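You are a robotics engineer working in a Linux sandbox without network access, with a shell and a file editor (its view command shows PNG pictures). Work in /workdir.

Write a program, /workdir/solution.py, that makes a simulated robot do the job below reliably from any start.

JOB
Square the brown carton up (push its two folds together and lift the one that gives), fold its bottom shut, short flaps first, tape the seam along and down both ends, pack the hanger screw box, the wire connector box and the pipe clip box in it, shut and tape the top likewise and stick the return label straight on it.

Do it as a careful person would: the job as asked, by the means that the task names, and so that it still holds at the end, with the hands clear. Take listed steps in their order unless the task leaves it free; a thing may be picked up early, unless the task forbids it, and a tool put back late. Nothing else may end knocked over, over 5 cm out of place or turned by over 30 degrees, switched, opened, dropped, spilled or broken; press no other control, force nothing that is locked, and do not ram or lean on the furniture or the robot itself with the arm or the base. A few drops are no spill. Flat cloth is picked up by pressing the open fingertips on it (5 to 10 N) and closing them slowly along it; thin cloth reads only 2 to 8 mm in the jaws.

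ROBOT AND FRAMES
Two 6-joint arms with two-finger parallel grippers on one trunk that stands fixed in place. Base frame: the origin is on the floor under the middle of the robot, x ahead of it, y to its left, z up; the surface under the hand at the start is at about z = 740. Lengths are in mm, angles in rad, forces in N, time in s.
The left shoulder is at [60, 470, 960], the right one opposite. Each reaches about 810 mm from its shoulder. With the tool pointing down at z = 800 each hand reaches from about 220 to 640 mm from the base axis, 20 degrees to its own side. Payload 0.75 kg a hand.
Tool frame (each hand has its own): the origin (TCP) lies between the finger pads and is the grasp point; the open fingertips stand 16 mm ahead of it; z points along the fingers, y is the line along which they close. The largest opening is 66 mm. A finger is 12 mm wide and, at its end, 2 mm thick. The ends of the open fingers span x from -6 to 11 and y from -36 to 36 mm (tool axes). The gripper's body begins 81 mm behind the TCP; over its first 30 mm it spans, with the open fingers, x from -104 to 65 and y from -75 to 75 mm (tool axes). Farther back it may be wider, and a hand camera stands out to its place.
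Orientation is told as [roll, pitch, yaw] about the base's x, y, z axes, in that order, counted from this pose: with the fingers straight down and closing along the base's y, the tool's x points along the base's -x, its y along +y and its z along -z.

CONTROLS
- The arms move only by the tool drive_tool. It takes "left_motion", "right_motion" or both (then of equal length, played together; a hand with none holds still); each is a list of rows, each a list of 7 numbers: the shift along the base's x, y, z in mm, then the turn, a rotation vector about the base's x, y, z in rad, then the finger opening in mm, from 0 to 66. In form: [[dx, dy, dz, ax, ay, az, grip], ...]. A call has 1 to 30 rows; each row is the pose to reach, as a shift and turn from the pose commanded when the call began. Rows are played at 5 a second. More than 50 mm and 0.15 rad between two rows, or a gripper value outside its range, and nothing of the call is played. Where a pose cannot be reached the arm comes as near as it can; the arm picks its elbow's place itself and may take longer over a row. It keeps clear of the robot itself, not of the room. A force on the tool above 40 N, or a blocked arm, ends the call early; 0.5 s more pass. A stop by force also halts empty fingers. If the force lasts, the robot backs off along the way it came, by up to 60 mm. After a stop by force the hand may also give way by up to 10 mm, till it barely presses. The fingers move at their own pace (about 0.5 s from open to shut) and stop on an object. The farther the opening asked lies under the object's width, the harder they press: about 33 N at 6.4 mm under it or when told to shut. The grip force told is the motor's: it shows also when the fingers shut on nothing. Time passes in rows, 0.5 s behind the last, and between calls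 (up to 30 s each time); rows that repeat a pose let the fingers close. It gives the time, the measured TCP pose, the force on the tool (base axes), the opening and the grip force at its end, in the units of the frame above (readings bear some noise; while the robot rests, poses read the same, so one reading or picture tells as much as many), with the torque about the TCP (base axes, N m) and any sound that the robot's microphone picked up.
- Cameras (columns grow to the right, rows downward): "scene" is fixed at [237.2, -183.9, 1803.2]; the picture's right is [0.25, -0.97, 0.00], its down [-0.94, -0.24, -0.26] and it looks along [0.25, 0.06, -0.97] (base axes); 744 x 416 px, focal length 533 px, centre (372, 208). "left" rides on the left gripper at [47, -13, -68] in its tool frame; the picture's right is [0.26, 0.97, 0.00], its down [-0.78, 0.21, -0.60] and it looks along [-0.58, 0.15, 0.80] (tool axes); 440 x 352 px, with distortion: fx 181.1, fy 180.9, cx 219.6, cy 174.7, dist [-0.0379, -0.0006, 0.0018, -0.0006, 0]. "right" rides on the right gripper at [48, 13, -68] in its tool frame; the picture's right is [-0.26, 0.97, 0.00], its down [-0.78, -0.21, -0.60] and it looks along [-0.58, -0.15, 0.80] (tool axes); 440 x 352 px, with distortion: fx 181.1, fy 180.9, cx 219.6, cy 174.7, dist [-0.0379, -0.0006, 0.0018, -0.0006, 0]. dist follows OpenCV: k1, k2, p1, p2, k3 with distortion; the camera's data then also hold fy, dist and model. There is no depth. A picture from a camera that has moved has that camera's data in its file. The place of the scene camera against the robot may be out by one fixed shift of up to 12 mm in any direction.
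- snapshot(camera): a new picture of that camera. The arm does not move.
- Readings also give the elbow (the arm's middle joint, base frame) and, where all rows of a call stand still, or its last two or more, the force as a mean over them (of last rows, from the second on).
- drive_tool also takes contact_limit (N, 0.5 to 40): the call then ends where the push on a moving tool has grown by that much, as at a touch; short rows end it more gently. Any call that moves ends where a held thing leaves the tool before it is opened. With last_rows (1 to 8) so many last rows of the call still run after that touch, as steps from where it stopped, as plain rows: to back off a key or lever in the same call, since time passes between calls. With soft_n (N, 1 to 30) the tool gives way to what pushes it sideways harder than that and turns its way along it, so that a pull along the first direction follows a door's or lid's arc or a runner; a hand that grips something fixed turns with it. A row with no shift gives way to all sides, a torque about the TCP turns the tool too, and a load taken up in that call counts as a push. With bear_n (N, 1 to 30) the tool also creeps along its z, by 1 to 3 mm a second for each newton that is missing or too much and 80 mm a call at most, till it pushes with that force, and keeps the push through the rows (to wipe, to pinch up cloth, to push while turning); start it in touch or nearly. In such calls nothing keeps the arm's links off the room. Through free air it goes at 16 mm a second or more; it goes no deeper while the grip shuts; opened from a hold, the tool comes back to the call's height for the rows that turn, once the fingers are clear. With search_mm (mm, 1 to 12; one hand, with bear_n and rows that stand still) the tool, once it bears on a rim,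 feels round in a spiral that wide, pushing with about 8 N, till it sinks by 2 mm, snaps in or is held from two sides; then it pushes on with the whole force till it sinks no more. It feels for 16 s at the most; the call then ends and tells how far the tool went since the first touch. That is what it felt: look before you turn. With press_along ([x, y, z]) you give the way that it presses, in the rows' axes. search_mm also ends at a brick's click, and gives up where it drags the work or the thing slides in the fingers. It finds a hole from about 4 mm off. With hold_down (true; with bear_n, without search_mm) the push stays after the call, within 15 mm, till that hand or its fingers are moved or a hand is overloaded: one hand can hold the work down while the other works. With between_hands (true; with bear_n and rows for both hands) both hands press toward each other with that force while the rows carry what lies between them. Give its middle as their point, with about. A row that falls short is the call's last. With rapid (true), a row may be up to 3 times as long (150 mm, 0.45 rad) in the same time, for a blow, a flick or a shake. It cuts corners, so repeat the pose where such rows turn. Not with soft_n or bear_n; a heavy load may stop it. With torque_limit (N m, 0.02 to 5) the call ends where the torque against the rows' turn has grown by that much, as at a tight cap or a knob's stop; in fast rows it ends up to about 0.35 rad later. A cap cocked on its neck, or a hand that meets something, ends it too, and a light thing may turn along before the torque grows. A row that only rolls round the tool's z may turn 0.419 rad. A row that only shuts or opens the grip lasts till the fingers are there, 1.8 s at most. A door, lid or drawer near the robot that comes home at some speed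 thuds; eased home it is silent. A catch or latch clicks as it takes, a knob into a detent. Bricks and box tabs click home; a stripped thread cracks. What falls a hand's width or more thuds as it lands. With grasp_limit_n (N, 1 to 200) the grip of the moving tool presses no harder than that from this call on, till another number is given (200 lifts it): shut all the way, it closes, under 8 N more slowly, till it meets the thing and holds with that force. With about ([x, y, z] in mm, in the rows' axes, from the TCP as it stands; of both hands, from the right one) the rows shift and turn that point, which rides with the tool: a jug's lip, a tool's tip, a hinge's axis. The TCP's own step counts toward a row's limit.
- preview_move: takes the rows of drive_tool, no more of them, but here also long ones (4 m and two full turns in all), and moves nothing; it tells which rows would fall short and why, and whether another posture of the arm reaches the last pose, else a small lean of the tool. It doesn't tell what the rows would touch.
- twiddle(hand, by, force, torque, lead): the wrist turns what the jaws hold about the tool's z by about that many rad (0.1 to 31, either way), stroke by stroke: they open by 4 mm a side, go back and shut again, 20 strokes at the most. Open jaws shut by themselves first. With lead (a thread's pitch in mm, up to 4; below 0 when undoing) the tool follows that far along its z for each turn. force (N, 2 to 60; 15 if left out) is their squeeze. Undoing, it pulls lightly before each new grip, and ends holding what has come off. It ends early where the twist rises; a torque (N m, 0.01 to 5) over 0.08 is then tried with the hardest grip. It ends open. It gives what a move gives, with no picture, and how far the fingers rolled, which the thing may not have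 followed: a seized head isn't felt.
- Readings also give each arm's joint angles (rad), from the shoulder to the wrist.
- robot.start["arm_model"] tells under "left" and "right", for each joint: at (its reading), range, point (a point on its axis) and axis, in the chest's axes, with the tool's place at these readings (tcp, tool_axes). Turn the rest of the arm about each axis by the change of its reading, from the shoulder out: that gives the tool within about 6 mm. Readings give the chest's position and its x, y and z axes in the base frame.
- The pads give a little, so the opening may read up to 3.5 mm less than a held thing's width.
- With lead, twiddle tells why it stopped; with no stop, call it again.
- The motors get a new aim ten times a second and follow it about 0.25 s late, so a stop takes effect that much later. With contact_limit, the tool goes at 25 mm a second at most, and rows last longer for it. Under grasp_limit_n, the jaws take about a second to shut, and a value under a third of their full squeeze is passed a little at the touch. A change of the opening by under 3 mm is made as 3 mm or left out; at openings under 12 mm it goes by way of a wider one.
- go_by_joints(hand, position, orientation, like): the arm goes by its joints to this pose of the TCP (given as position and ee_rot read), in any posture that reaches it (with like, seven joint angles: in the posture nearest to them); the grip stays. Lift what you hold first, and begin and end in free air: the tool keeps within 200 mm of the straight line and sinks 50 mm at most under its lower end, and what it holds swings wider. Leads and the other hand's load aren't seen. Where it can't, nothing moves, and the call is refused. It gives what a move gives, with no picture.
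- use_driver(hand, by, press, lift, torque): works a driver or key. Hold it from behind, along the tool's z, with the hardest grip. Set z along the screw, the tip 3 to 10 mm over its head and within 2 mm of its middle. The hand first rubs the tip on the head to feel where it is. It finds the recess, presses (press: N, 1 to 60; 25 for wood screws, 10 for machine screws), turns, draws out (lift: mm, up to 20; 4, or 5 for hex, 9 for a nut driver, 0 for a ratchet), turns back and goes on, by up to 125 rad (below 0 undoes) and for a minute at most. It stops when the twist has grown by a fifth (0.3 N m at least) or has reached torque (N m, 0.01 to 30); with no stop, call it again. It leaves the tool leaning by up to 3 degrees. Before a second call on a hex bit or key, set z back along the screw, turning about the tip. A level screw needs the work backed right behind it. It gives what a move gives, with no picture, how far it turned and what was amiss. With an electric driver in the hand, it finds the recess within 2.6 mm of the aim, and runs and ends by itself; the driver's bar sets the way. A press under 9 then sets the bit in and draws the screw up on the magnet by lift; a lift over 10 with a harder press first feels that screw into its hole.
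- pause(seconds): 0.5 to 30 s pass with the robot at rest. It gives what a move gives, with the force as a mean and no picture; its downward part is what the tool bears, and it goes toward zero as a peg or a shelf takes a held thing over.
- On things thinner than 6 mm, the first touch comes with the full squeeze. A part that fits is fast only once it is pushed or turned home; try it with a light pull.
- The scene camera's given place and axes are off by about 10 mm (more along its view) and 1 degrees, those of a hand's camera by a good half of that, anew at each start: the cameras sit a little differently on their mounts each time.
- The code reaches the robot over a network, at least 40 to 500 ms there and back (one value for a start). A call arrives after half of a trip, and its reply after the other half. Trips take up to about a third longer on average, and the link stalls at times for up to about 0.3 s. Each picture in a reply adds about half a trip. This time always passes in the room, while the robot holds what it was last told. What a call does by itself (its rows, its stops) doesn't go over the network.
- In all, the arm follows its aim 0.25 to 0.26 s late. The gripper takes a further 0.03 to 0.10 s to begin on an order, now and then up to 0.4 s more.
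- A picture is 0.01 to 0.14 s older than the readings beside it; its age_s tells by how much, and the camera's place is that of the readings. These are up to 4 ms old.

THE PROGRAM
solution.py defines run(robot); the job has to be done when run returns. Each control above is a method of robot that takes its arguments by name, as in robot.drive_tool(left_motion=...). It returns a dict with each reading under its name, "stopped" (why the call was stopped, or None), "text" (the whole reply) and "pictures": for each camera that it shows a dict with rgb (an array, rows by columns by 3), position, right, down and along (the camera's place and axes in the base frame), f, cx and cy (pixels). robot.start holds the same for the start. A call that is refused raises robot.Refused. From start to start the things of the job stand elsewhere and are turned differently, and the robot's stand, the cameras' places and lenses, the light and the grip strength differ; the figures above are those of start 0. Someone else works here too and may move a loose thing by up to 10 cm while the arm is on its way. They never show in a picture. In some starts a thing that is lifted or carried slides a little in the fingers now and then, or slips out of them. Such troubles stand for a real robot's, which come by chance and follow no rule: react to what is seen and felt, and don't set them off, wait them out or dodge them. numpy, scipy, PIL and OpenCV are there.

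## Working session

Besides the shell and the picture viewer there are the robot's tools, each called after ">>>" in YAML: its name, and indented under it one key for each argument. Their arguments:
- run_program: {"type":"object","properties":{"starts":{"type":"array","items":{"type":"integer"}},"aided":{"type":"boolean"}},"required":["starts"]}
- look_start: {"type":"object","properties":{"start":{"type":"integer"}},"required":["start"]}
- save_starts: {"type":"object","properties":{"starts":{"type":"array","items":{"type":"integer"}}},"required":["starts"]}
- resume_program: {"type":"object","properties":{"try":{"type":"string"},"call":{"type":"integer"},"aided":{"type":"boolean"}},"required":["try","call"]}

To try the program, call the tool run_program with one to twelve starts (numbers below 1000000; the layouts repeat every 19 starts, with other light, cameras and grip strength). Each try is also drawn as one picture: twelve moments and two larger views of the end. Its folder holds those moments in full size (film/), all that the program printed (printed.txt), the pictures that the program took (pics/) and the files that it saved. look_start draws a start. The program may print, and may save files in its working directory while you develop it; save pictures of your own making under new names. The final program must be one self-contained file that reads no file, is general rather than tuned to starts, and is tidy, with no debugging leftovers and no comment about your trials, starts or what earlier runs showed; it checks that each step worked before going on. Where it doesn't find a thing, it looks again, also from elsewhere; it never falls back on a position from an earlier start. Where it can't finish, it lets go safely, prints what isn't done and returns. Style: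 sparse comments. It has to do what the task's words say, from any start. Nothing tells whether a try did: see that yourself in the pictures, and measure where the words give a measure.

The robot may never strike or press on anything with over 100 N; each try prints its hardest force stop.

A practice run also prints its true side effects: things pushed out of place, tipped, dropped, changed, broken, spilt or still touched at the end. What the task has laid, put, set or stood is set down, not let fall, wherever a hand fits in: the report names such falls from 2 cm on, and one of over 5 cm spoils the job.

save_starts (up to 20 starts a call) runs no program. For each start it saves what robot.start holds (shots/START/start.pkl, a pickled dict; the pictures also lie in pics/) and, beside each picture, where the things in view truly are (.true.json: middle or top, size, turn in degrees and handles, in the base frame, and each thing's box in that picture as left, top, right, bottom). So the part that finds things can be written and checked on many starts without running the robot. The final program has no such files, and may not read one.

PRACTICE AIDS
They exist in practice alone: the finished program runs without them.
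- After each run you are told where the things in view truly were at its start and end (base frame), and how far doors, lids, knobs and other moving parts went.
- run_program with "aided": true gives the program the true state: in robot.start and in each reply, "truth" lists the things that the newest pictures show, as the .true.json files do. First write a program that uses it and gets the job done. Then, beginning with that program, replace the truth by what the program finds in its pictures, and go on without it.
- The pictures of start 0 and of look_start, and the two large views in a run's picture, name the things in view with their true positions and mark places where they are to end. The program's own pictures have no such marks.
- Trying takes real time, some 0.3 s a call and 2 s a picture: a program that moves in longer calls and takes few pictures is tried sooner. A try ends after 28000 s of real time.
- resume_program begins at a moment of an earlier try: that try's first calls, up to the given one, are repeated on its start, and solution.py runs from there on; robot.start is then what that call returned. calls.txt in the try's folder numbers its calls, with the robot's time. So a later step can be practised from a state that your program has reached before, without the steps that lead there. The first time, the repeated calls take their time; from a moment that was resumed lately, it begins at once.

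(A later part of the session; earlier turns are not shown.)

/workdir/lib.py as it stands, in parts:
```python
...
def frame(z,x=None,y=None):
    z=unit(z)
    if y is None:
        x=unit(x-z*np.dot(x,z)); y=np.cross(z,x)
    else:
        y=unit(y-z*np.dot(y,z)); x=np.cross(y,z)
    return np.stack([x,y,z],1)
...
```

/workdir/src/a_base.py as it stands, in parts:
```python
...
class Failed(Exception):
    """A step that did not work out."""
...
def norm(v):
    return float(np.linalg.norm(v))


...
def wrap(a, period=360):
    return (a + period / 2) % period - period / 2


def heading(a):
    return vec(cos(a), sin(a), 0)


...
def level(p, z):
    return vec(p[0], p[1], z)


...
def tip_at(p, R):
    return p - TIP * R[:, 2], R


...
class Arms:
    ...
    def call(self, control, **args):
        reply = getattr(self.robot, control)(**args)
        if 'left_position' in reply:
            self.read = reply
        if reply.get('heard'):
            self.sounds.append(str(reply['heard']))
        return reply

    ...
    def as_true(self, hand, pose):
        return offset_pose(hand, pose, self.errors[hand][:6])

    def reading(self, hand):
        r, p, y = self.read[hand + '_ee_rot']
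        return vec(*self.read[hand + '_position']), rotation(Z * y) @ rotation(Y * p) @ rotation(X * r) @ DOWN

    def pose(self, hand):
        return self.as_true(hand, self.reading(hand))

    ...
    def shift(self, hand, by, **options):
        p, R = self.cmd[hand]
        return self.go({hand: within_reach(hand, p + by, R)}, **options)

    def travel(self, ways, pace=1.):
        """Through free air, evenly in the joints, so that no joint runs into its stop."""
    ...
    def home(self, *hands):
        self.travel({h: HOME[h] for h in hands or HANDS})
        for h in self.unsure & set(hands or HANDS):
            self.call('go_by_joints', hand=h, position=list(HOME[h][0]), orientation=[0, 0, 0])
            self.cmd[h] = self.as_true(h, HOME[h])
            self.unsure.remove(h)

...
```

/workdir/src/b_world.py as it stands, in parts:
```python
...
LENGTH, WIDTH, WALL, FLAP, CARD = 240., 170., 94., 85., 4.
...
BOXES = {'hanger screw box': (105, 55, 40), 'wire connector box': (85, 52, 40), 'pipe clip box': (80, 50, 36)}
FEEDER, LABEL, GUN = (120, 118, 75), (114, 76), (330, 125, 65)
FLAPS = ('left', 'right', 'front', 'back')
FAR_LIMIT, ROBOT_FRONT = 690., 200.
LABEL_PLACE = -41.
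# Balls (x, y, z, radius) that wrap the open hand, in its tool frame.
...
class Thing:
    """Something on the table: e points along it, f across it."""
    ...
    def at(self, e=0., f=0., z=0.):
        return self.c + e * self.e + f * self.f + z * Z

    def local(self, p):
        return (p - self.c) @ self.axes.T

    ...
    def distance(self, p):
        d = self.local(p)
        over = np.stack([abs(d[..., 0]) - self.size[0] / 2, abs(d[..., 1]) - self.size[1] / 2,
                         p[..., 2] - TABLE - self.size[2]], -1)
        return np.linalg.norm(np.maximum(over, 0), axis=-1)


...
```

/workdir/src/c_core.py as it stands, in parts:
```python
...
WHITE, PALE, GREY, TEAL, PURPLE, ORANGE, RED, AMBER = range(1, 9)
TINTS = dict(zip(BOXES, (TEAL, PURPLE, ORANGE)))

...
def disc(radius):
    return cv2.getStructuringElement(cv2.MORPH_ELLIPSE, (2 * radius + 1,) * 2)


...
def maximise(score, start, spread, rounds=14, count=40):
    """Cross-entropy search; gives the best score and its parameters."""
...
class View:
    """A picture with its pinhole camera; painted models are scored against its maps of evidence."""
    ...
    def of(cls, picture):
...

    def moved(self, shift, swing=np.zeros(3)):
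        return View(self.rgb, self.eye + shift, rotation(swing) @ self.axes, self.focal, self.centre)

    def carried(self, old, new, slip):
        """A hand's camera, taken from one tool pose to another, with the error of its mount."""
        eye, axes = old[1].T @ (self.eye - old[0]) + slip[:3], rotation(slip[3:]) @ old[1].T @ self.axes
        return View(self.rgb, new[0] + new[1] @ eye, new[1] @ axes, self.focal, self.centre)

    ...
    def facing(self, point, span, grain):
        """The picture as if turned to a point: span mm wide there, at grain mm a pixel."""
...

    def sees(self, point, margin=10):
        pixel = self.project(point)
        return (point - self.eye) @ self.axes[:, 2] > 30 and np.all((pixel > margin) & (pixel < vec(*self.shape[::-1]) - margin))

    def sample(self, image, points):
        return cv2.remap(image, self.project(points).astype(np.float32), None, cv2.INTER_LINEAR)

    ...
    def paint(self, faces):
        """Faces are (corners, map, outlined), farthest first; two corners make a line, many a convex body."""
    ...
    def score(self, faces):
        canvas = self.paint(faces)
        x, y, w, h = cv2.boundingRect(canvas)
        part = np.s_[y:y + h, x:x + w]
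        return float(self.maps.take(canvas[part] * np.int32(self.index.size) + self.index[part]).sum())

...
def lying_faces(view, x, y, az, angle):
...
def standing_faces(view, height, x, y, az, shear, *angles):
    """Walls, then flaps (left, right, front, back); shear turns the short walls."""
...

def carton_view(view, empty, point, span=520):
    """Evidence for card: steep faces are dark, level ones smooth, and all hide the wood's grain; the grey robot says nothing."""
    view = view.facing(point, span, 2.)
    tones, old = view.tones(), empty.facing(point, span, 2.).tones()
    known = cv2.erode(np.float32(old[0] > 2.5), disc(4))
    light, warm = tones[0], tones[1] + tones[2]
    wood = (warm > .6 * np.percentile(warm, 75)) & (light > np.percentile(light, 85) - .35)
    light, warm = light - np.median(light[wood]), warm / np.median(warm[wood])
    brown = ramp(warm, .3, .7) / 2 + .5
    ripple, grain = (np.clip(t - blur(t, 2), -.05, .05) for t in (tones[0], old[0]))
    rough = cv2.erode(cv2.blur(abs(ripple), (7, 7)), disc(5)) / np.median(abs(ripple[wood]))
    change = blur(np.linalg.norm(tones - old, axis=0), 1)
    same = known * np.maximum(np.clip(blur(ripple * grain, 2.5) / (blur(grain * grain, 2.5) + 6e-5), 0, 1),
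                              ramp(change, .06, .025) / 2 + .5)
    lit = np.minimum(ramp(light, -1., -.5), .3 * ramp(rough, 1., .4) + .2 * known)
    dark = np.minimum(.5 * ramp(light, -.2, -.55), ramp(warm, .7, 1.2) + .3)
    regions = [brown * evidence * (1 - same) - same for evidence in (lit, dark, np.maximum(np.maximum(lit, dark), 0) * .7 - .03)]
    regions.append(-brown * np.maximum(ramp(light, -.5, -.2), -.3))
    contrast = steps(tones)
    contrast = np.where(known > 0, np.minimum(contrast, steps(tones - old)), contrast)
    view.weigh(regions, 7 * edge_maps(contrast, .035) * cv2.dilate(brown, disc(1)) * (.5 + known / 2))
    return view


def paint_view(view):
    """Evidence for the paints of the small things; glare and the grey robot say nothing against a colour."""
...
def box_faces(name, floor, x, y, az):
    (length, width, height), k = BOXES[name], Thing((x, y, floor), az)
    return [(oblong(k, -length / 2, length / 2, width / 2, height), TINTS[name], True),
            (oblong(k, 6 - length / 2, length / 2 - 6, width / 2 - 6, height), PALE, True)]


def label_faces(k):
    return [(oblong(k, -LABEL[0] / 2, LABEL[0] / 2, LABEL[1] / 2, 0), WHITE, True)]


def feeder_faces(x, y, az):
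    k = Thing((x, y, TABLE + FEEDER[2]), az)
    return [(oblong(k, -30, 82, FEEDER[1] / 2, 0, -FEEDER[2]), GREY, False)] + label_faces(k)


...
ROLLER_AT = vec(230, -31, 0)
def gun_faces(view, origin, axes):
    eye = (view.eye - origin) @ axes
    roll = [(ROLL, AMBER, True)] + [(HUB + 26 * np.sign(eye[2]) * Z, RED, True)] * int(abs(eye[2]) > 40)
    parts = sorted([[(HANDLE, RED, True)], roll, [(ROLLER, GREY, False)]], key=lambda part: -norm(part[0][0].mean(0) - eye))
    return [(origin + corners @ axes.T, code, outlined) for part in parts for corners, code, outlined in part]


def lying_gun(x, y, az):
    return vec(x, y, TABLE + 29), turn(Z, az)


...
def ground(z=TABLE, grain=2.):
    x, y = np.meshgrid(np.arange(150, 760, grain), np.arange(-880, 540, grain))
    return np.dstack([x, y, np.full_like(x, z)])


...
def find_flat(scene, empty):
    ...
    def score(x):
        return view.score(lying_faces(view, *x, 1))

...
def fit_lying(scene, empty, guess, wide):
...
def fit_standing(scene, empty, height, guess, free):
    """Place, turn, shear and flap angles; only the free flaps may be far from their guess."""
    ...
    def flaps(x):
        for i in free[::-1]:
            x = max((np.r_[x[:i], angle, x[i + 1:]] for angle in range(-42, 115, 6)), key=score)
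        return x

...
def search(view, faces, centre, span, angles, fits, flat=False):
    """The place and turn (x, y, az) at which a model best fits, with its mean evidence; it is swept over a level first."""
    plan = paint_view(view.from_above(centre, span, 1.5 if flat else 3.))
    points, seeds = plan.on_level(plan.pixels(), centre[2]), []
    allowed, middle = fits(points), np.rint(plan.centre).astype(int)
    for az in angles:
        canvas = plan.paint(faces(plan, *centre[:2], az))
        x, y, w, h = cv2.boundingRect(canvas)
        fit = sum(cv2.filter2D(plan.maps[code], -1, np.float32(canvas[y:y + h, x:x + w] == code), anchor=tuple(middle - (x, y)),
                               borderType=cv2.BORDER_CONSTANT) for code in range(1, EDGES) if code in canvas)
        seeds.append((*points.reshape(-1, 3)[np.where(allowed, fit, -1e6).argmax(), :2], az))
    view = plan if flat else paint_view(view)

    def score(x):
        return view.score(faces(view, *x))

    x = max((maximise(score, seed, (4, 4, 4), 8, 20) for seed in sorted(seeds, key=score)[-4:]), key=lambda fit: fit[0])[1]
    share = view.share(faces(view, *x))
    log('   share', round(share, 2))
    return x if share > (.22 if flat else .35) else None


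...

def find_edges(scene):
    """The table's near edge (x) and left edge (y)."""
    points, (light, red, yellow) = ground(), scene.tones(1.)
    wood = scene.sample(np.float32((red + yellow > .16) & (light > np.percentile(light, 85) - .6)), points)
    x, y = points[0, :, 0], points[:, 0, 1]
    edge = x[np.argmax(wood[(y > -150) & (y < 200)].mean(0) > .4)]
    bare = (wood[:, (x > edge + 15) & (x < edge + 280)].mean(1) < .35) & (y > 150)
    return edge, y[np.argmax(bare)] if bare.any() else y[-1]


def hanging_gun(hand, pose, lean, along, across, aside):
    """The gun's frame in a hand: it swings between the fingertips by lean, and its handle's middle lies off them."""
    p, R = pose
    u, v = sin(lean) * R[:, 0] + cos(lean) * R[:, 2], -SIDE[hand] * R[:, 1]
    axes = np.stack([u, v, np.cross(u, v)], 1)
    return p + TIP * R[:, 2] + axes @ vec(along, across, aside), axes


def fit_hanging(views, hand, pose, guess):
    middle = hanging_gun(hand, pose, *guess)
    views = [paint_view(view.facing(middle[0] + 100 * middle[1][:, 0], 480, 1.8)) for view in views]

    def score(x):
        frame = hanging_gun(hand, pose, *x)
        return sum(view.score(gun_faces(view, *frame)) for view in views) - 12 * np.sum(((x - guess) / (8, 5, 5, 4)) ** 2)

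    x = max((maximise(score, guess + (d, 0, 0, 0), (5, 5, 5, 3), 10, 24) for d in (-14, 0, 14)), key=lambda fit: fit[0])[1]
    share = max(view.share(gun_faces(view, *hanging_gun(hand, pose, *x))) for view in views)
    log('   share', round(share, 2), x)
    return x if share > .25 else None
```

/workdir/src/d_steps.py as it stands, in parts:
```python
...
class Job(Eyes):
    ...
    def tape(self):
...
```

View /workdir/v/a.png

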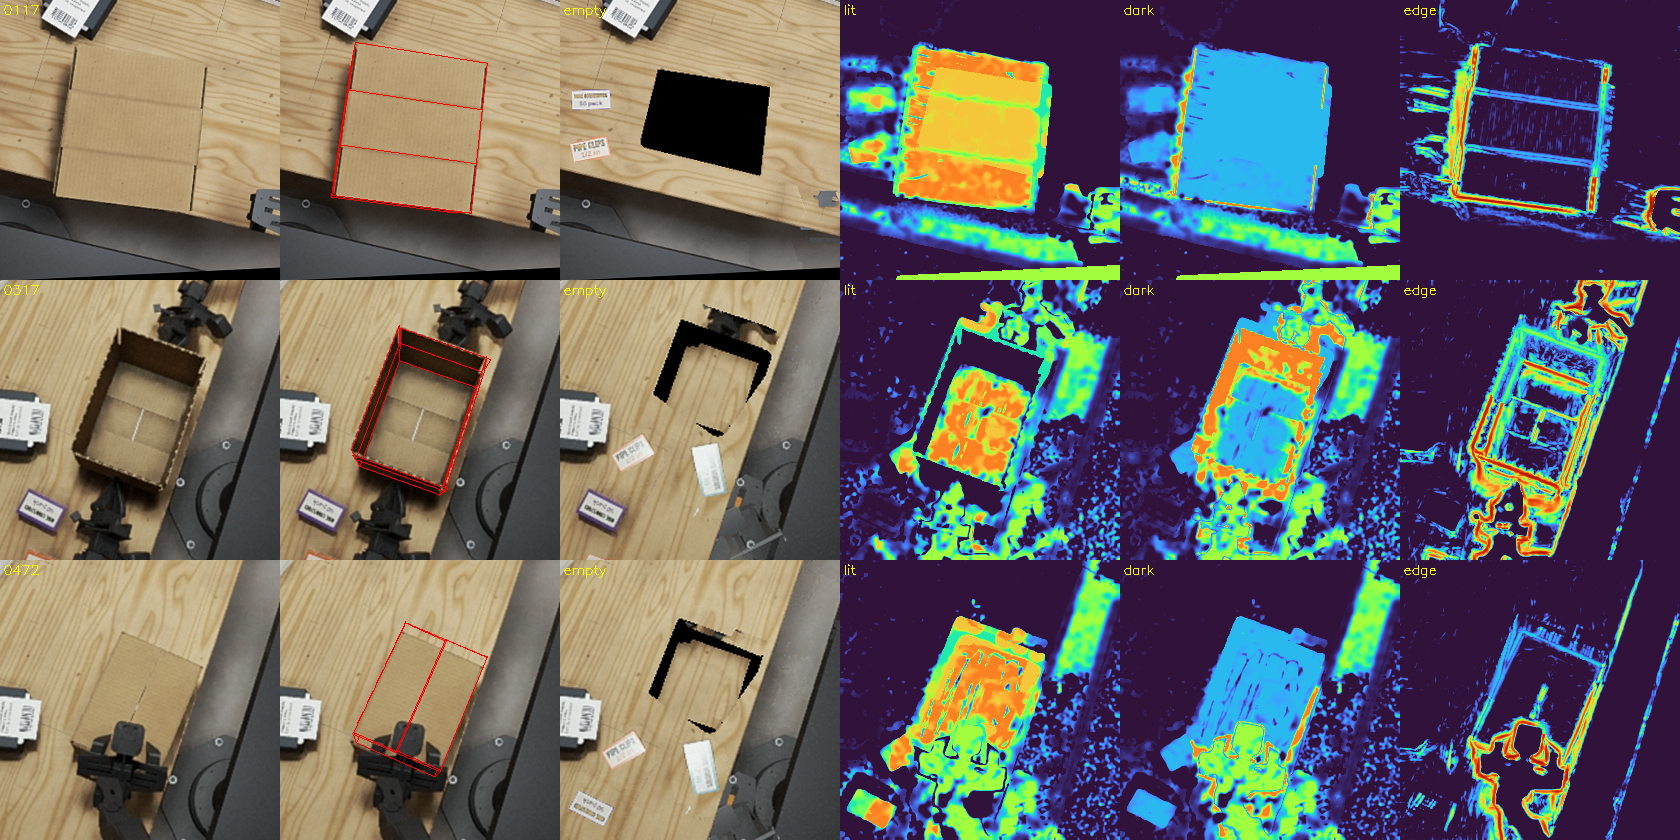

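```bash
cd /workdir && grep -n '== strip\|== pass' runs/101_start1/log.txt; awk '/== strip1/{n++} n>=1' runs/101_start1/log.txt | awk '/== strip/{p=1} /== pass/{p=0} p' | sed "s/{'heard': //; s/'pressing.*//" | cut -c1-130 | head -90; grep -h "left the tool" runs/*/log.txt | cut -c1-150 | sort | uniq -c | sort -rn | head -5; grep -l "left the tool" runs/*/log.txt | wc -l; grep -il "someone\|moved by" runs/*/printed.txt runs/*/calls.txt 2>/dev/null | head
```

```text
208:== strip1 @call 213 pics 31 clock 358 real 464
225:== pass1 @call 230 pics 33 clock 387 real 522
243:== strip2 @call 248 pics 34 clock 421 real 573
266:== pass2 @call 272 pics 38 clock 462 real 654
495:== strip1 @call 482 pics 62 clock 835 real 1284
513:== pass1 @call 501 pics 65 clock 866 real 1357
530:== strip2 @call 518 pics 66 clock 899 real 1401
553:== pass2 @call 541 pics 69 clock 940 real 1490
== strip1 @call 213 pics 31 clock 358 real 464
#214 R(393,-286,1125) lag(2,3,9) F(1,-1,2) g22
#216 R(397,-276,1086) lag(0,1,16) F(10,-0,-3) g22
off [-8.5  4.8 18.7] [133.  -31.  218.9]
#218 R(397,-276,1058) lag(-0,1,5) F(1,0,1) g22
#219 R(398,-276,1051) lag(-1,1,1) F(1,1,4) g22
#220 R(399,-276,1043) lag(-2,1,-1) F(1,-1,5) g22 'rip'}
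#221 R(400,-276,1033) lag(-3,2,-2) F(1,-0,6) g22
#222 R(397,-335,1030) lag(-1,-2,0) F(4,2,2) g22 'rip'}
#223 R(396,-401,1011) lag(3,-4,3) F(-6,4,2) g22 'rip, rip'}
#224 R(400,-452,986) lag(4,-1,7) F(-6,6,-2) g22 'rip'}
#225 R(403,-444,983) lag(0,8,5) F(1,-6,-0) g22
#226 R(401,-439,978) lag(-2,12,10) F(7,-12,-8) g22 'rip'}
#227 R(400,-435,980) lag(-5,16,8) F(6,-14,-9) g23
#228 R(394,-433,955) lag(-5,17,3) F(4,-9,1) g23
#229 R(386,-261,1143) lag(-6,11,16) F(-7,-8,-13) g23 'snap'}
#230 R(387,-355,1274) lag(-1,-1,11) F(-7,-1,-15) g23
== strip2 @call 248 pics 34 clock 421 real 573
  standing (385,-41,875) 91.0 {'left': 94.6, 'right': 94.7, 'front': 90.4, 'back': 90.4} 921.0 [91.2]
#250 R(387,-169,1022) lag(0,1,-0) F(1,0,4) g66
#251 R(386,-139,990) lag(0,2,2) F(2,-1,5) g66
#252 R(388,-138,957) lag(-0,3,2) F(2,0,5) g66
#253 R(390,-134,946) lag(-3,-1,12) F(2,0,14) g66 bear12
#254 R(390,-134,946) lag(-3,-2,0) F(-0,-1,14) g66 bear12
#255 L(382,146,1103) lag(-2,-5,18) F(1,-0,0) g22
#257 L(382,135,1067) lag(-4,-3,28) F(11,-6,0) g22
#259 L(381,138,1071) lag(-1,-5,36) F(2,-2,-4) g22
off [-7.6  4.2 36.3] [ 85.5  31.  195.9]
#261 L(382,140,1050) lag(-3,-7,17) F(0,-0,3) g22
#262 L(383,139,1043) lag(-4,-6,13) F(1,0,3) g22 'rip'}
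#263 L(383,139,1036) lag(-4,-6,8) F(1,-0,5) g22 'rip'}
#264 L(378,196,1033) lag(-2,-1,12) F(7,-6,-1) g22 'rip'}
#265 L(378,266,1021) lag(-2,-3,10) F(2,-1,2) g22 'rip'}
#266 L(374,313,999) lag(-0,-4,14) F(2,-0,-1) g22 'snap, rip'}
#267 L(379,305,996) lag(-5,-11,14) F(-0,6,3) g22
#268 L(374,289,997) lag(-4,-5,13) F(8,2,0) g22
#269 L(374,281,997) lag(-1,-5,13) F(0,2,0) g22
#270 L(380,276,975) lag(-5,-4,5) F(1,-0,7) g23 'rip'}
#271 L(404,129,1140) lag(1,-2,9) F(-7,5,-0) g22 'rip'}
#272 L(406,244,1245) lag(-3,-3,17) F(-11,6,-17) g22 'rip, snap'}
== strip1 @call 482 pics 62 clock 835 real 1284
#483 R(372,-240,1041) lag(-1,0,10) F(0,0,1) g22
#485 R(368,-247,1016) lag(-1,1,11) F(7,1,-4) g22
#487 R(369,-249,1015) lag(1,0,11) F(7,-0,-4) g22
off [-5.   1.8 20.2] [137.  -31.  232.1]
#489 R(369,-250,981) lag(1,2,4) F(1,1,3) g22
#490 R(371,-250,974) lag(-1,2,1) F(0,2,4) g22
#491 R(372,-250,967) lag(-2,1,-1) F(1,-0,5) g22 'rip'}
#492 R(373,-250,956) lag(-3,1,-2) F(2,-0,7) g22
#493 R(365,-310,951) lag(-1,-1,3) F(8,2,-4) g22 'rip'}
#494 R(358,-377,933) lag(4,-3,4) F(-5,4,3) g22
#495 R(360,-426,908) lag(2,-1,6) F(-4,3,1) g22 'snap, rip'}
#496 R(364,-416,906) lag(-1,5,3) F(2,-5,2) g22
#497 R(363,-410,905) lag(-4,8,4) F(2,-8,-2) g23 'rip'}
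#498 R(360,-407,903) lag(-6,14,6) F(4,-12,-12) g23
#499 R(354,-403,874) lag(-8,14,5) F(1,-12,1) g23
#500 R(352,-224,1075) lag(3,7,15) F(-6,-7,-10) g24 'snap, rip, snap'}
#501 R(348,-319,1205) lag(1,-2,12) F(-6,-2,-14) g23
== strip2 @call 518 pics 66 clock 899 real 1401
  standing (386,-15,793) 88.3 {'left': 97.5, 'right': 90.0, 'back': 90.3, 'front': 90.3} 748.0 [91.2]
#520 R(380,-141,937) lag(2,-1,3) F(0,1,4) g66
#521 R(377,-114,903) lag(6,3,8) F(-6,-6,2) g66
#522 R(383,-112,874) lag(7,3,8) F(-6,-4,4) g66
#523 R(388,-109,863) lag(2,-0,19) F(-7,-6,14) g65 bear12
#524 R(388,-109,863) lag(2,-0,0) F(-7,-7,14) g65 bear12
#525 L(383,168,1023) lag(6,-1,16) F(1,-0,1) g22
#527 L(392,177,1001) lag(6,-1,13) F(2,1,0) g22
off [-3.9 10.6 21.4] [ 60.1  31.  222. ]
#529 L(390,177,962) lag(8,1,12) F(2,-0,1) g22
#530 L(392,176,957) lag(6,2,8) F(2,-0,4) g22
#531 L(394,176,950) lag(4,2,5) F(0,-0,6) g22 'rip'}
#532 L(395,176,941) lag(3,2,2) F(1,0,6) g22
#533 L(392,235,933) lag(5,4,10) F(7,-3,-4) g22 'rip'}
#534 L(393,306,920) lag(7,2,8) F(-1,-1,2) g22
#535 L(393,351,899) lag(9,3,10) F(-7,-2,1) g22 'snap'}
#536 L(399,348,896) lag(2,-9,9) F(-0,7,-0) g22 'rip'}
#537 L(394,343,893) lag(1,-13,12) F(4,9,-5) g23
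#538 L(392,341,890) lag(-3,-20,15) F(4,16,-9) g23 'rip'}
#539 L(389,340,865) lag(-7,-21,10) F(2,13,0) g23 'snap, rip'}
#540 L(377,180,1033) lag(1,-15,24) F(-7,11,-11) g23 'snap'}
#541 L(375,275,1164) lag(6,0,17) F(-7,4,-12) g23
      1 #474 R(478,-29,873) lag(51,-38,90) F(-4,-2,-0) g36 !!stopped in row 5 (right hand): the held thing left the tool; the comma
      1 #455 R(477,-58,882) lag(-22,-1,-26) F(1,1,2) g30 bear14 !!stopped in row 4 (right hand): the held thing left the tool; the comma
      1 #389 L(389,335,837) lag(5,-3,2) F(1,-1,1) g20 !!stopped in row 4 (left hand): the held thing left the tool; the comman
      1 #357 L(492,248,837) lag(-68,-240,158) F(-3,0,-1) g3 !!stopped in row 1 (left hand): the held thing left the tool; the comman
      1    !! stopped in row 3 (right hand): the held thing left the tool; the commanded pose is now the meas 
5
```

```bash
cd /workdir && cat > src/c_eyes.py <<'E'
# ---------------------------------------------------------------- looking

# Fingertip places of both hands, then azimuth, tilt and roll, for the pictures that calibrate the cameras.
LOOKS = (((340, 60, 1030), (340, -640, 1025), 0, 12, 0), ((450, 250, 870), (450, -400, 870), 20, 10, 0),
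         ((400, 110, 900), (400, -200, 900), 90, 0, 0), ((400, 90, 880), (400, -190, 880), 90, 45, 0),
         ((330, 0, 1000), (330, -200, 1000), 90, 60, 180))


class Eyes(Arms):
    """Finds the things and keeps track of them."""

    def __init__(self, robot):
        super().__init__(robot)
        self.camera = None
        self.boxes, self.flaps, self.wall_angle = {}, dict.fromkeys(FLAPS, 0), 2

    def view(self, camera):
        view = View.of(self.call('snapshot', camera=camera)['pictures'][camera])
        if self.camera is None:
            return view
        if camera == 'scene':
            return view.moved(self.camera[:3], self.camera[3:])
        return view.carried(self.reading(camera), self.pose(camera), self.errors[camera][6:])

    def calibrate(self):
        self.jaws.update(left=66, right=66)
        self.home()
        scene, shots = self.view('scene'), {h: [(self.view(h), self.reading(h))] for h in HANDS}
        for *tips, az, tilt, roll in LOOKS:
            self.travel({h: tip_at(vec(*tip), aim(-SIDE[h] * az, tilt, SIDE[h] * roll)) for h, tip in zip(HANDS, tips)})
            for h in HANDS:
                shots[h].append((self.view(h), self.reading(h)))
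        self.home()
        x, y, az, _ = find_flat(scene, scene.blank())[1]
        points, flat = ground(), Thing(Thing((x, y, TABLE), az).at(-83), az, (408, 274, 9))
        points[..., 2] += 9 * (flat.distance(points) == 0)
        self.camera, self.errors = calibrate(scene, shots, points)
        self.cmd = {h: self.as_true(h, self.cmd[h]) for h in HANDS}

    def survey(self):
        if self.camera is None:
            self.calibrate()
        scene = self.view('scene')
        self.edges = find_edges(scene)
        self.fit, (x, y, az, _) = find_flat(scene, scene.blank())
        if self.fit < LEAST_FIT:
            raise Failed('the carton is not to be seen')
        self.carton, self.empty = Thing((x, y, TABLE + CARD), az), scene.blank()
        self.remember(scene, lying_faces(scene, x, y, az, 2), True)
        self.see_label()
        self.see_boxes(*BOXES)
        self.see_gun()
        self.home()

    def remember(self, scene, faces, first=False):
        """Keep a picture of the table without the carton; later, only lit wood is added to it."""
        old, new = self.empty.tones(1.), scene.tones(1.)
        better = bare_wood(new) & (~bare_wood(old) | (new[0] > old[0] + .06))
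        take = (cv2.dilate(scene.paint(faces), disc(5)) == 0) & (better | first)
        self.empty.rgb[take] = scene.rgb[take]

    def on_table(self, p):
        return (p[..., 0] > self.edges[0] - 15) & (p[..., 0] < FAR_LIMIT + 30) & (p[..., 1] < self.edges[1] + 20)

    def overviews(self, hand, *places):
        """The scene camera's picture, then those of a hand from above each place."""
        yield self.view('scene')
        self.jaws[hand] = 66
        for y in places:
            self.travel({hand: (vec(350, y, 1060), aim(0, 14))})
            yield self.view(hand)

    def see_label(self, hand='left'):
        for view in self.overviews(hand, 100 * SIDE[hand], -60 * SIDE[hand]):
            self.label = find_label(view, self.on_table)
            if self.label:
                self.feeder = Thing(level(self.label.at(14), TABLE), self.label.az, FEEDER)
                return self.label
        raise Failed('the label is not to be seen')

    def box_in(self, view, name, centre, span, others=()):
        return find_box(view, name, centre, span,
                        lambda p: self.on_table(p) & np.all([t.distance(p) > 12 for t in (self.feeder, *others)], 0))

    def see_boxes(self, *names):
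        """Look over the whole table; a box whose colour is washed out by glare is looked at from elsewhere."""
        found = dict.fromkeys(names, (0, None))
        for view in self.overviews('left', 80, 300, -100):
            for name in sorted(names, key=TINTS.get):
                others = [box for other, (share, box) in found.items() if other != name and share > SURE_BOX]
                if found[name][0] <= SURE_BOX:
                    found[name] = max(found[name], self.box_in(view, name, vec(450, 80, TABLE), 860, others), key=lambda fit: fit[0])
            if all(share > SURE_BOX for share, _ in found.values()):
                break
        self.home('left')
        for name, (share, box) in found.items():
            if share < LEAST_BOX:
                raise Failed(f'the {name} is not to be seen')
            self.boxes[name] = box

    def see_box(self, hand, name):
        share, box = self.box_in(self.view(hand), name, self.boxes[name].c, 400)
        if share < LEAST_BOX:
            self.shift(hand, 100 * Z)
            self.home(hand)
            self.see_boxes(name)
        else:
            self.boxes[name] = box
        return share >= LEAST_BOX

    def see_gun(self):
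        self.jaws['right'] = 66
        for y in -640, -500, -780:
            self.travel({'right': (vec(340, y, 1040), aim(0, 12))})
            gun = find_gun(self.view('right'))
            if gun:
                self.gun = gun
                return gun
        raise Failed('the tape gun is not to be seen')

    def see_held_gun(self, hand, *cameras):
        held = fit_hanging([self.view(camera) for camera in cameras], hand, self.pose(hand), self.held)
        if held is not None:
            self.held = held
        origin, axes = hanging_gun(hand, (0 * Z, np.eye(3)), *self.held)
        self.nose = origin + axes @ ROLLER_AT

    def see_lying(self, wide=True):
        scene, k = self.view('scene'), self.carton
        fit, x = fit_lying(scene, self.empty, vec(*k.c[:2], k.az, self.wall_angle), wide)
        if fit < (LEAST_FIT if wide else .45 * self.fit):
            raise Failed('the carton is not where it lay')
        self.carton, self.wall_angle = Thing((x[0], x[1], TABLE + CARD), x[2]), max(x[3], 0)
        if wide:
            self.fit = fit
            self.remember(scene, lying_faces(scene, *x))
        return self.carton

    def see_standing(self, *free):
        scene, k = self.view('scene'), self.carton
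        fit, x = fit_standing(scene, self.empty, k.c[2], vec(*k.c[:2], k.az, 0, *self.flaps.values()), free)
        if fit < LEAST_FIT:
            raise Failed('the carton is not where it stood')
        self.carton = Thing((x[0], x[1], k.c[2]), x[2])
        self.flaps.update({flap: angle for flap, angle in zip(FLAPS, x[4:]) if flap in free})
        self.remember(scene, standing_faces(scene, k.c[2], *x))
        return self.carton

    def bare_halves(self):
        """The hands whose half of the seam, or whose end, lacks tape."""
        k, views = self.see_standing(), [self.view('scene')]
        self.jaws.update(left=66, right=66)
        self.travel({h: (k.at(SIDE[h] * 215, 0, 105), aim(k.az + 90 + 90 * SIDE[h], 38)) for h in HANDS})
        views += [self.view(h) for h in HANDS]
        self.home()
        return [h for h in HANDS if not taped(views, k, SIDE[h])]
E
python3 - <<'E'
s=open('/workdir/src/c_core.py').read()
s=s.replace("""    def moved(self""","""    def blank(self):
        return View(np.zeros_like(self.rgb), self.eye, self.axes, self.focal, self.centre)

    def moved(self""")
a=s.index("    def sees(self"); b=s.index("    def sample(self"); s=s[:a]+s[b:]
s=s.replace("""def carton_view(""","""def bare_wood(tones):
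    light, warm = tones[0], tones[1] + tones[2]
    return (warm > .6 * np.percentile(warm, 75)) & (light > np.percentile(light, 85) - .35)


def carton_view(""")
s=s.replace("""    light, warm = tones[0], tones[1] + tones[2]
    wood = (warm > .6 * np.percentile(warm, 75)) & (light > np.percentile(light, 85) - .35)
    light, warm = light""","""    light, warm, wood = tones[0], tones[1] + tones[2], bare_wood(tones)
    light, warm = light""")
a=s.index("    share = view.share(faces(view, *x))\n    log"); b=s.index("def find_edges")
s=s[:a]+'''    log('   share', '%.2f' % view.share(faces(view, *x)), x)
    return view.share(faces(view, *x)), x


def find_box(view, name, centre, span, fits):
    floor, size = centre[2], BOXES[name]
    share, x = search(view, lambda view, *x: box_faces(name, floor, *x), centre + size[2] * Z, span, range(0, 180, 6), fits, True)
    return share, Thing((x[0], x[1], floor), x[2], size)


def find_label(view, fits):
    share, x = search(view, lambda view, *x: feeder_faces(*x), vec(520, 0, LABEL_HEIGHT), 760, range(-90, 91, 10), fits)
    return Thing((x[0], x[1], LABEL_HEIGHT), x[2]) if share > .35 else None


def find_stuck_label(view, k):
    """The label on the carton's top, in the carton's frame."""
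    top = k.c[2] + TOP_FACE
    share, x = search(view, lambda view, x, y, az: label_faces(Thing((x, y, top), az)), level(k.c, top), 400, range(0, 180, 6),
                      lambda p: np.all(abs(k.local(p)[..., :2]) < (LENGTH / 2, WIDTH / 2), -1), True)
    return Thing(k.local(vec(x[0], x[1], top)), wrap(x[2] - k.az, 180)) if share > .45 else None


def fit_held_label(view, tip, az):
    """How the drooping label lies in the fingers: along, across and turned."""
    view = paint_view(view.facing(tip + 40 * heading(az), 300, 1.5))

    def faces(along, across, skew):
        k = Thing(Thing(tip, az).at(along, across), az + skew)
        return [(np.array([k.at(s * cos(DROOP), f * LABEL[1] / 2, -s * sin(DROOP)) for s, f in ((0, -1), (97, -1), (97, 1), (0, 1))]),
                 WHITE, True)]

    x = max((maximise(lambda x: view.score(faces(*x)), (0, 0, skew), (6, 6, 6), 10, 24) for skew in (-20, 0, 20)),
            key=lambda fit: fit[0])[1]
    log('   label share', '%.2f' % view.share(faces(*x)), x)
    return x if view.share(faces(*x)) > .3 else None


def find_gun(view):
    share, x = search(view, lambda view, *x: gun_faces(view, *lying_gun(*x)), vec(420, -620, TABLE + 50), 900, range(-60, 61, 6),
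                      lambda p: p[..., 1] < -300)
    return Thing(Thing((x[0], x[1], TABLE), x[2]).at(93, -17), x[2], GUN) if share > .4 else None


def taped(views, k, side):
    """Whether tape runs from the seam's middle down one end: there the card's colour changes in one picture at least."""
    top = [(e, TOP_FACE) for e in range(0, 116, 10)]
    track = top + [(LENGTH / 2 + CARD, TOP_FACE - down) for down in range(14, 45, 10)]
    points = np.array([[k.at(side * e, f, z) for f in (-42, -35, -15, -8, 8, 15, 35, 42)] for e, z in track])
    change = np.zeros(len(track))
    for view in views:
        tones = view.sample(view.tones().transpose(1, 2, 0).copy(), points)
        left, on, right = np.median(tones[:, :2], 1), np.median(tones[:, 2:6], 1), np.median(tones[:, 6:], 1)
        shows = (tones[..., 0].min(1) > 3.3) & ((np.arange(len(track)) < len(top)) | (side * k.local(view.eye)[0] > 200))
        seen = np.min([np.linalg.norm((on - beside) * (.5, 1, 1), axis=1) for beside in (left, right)], 0)
        log('   tape', side, np.rint(100 * seen * shows).astype(int))
        change = np.maximum(change, shows * seen)
    bare = change < .09
    return not np.any(bare[1:] & bare[:-1])


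'''+s[b:]
s=s.replace("    return x if share > .25 else None","    return x if share > .1 else None").replace("log('   share', round(share, 2), x)","log('   held share', '%.2f' % share, x)")
s=s.replace("k = Thing((x, y, TABLE + FEEDER[2]), az)","k = Thing((x, y, LABEL_HEIGHT), az)")
s=s.replace("TINTS = dict(","LEAST_FIT, LEAST_BOX, SURE_BOX = 900, .24, .45\nTINTS = dict(")
open('/workdir/src/c_core.py','w').write(s)
s=open('/workdir/src/b_world.py').read()
s=s.replace("FEEDER, LABEL, GUN = (120, 118, 75), (114, 76), (330, 125, 65)","FEEDER, LABEL, GUN = (145, 118, 75), (114, 76), (330, 125, 65)")
s=s.replace("LABEL_PLACE = -41.","LABEL_HEIGHT, LABEL_PLACE, DROOP, TOP_FACE = TABLE + 75, -41., 31, 54.")
open('/workdir/src/b_world.py','w').write(s)
E
grep -n "edge\b.*=\|def find_edges" src/c_core.py | head
```

```text
495:def find_edges(scene):
500:    edge = x[np.argmax(wood[(y > -150) & (y < 200)].mean(0) > .4)]
```

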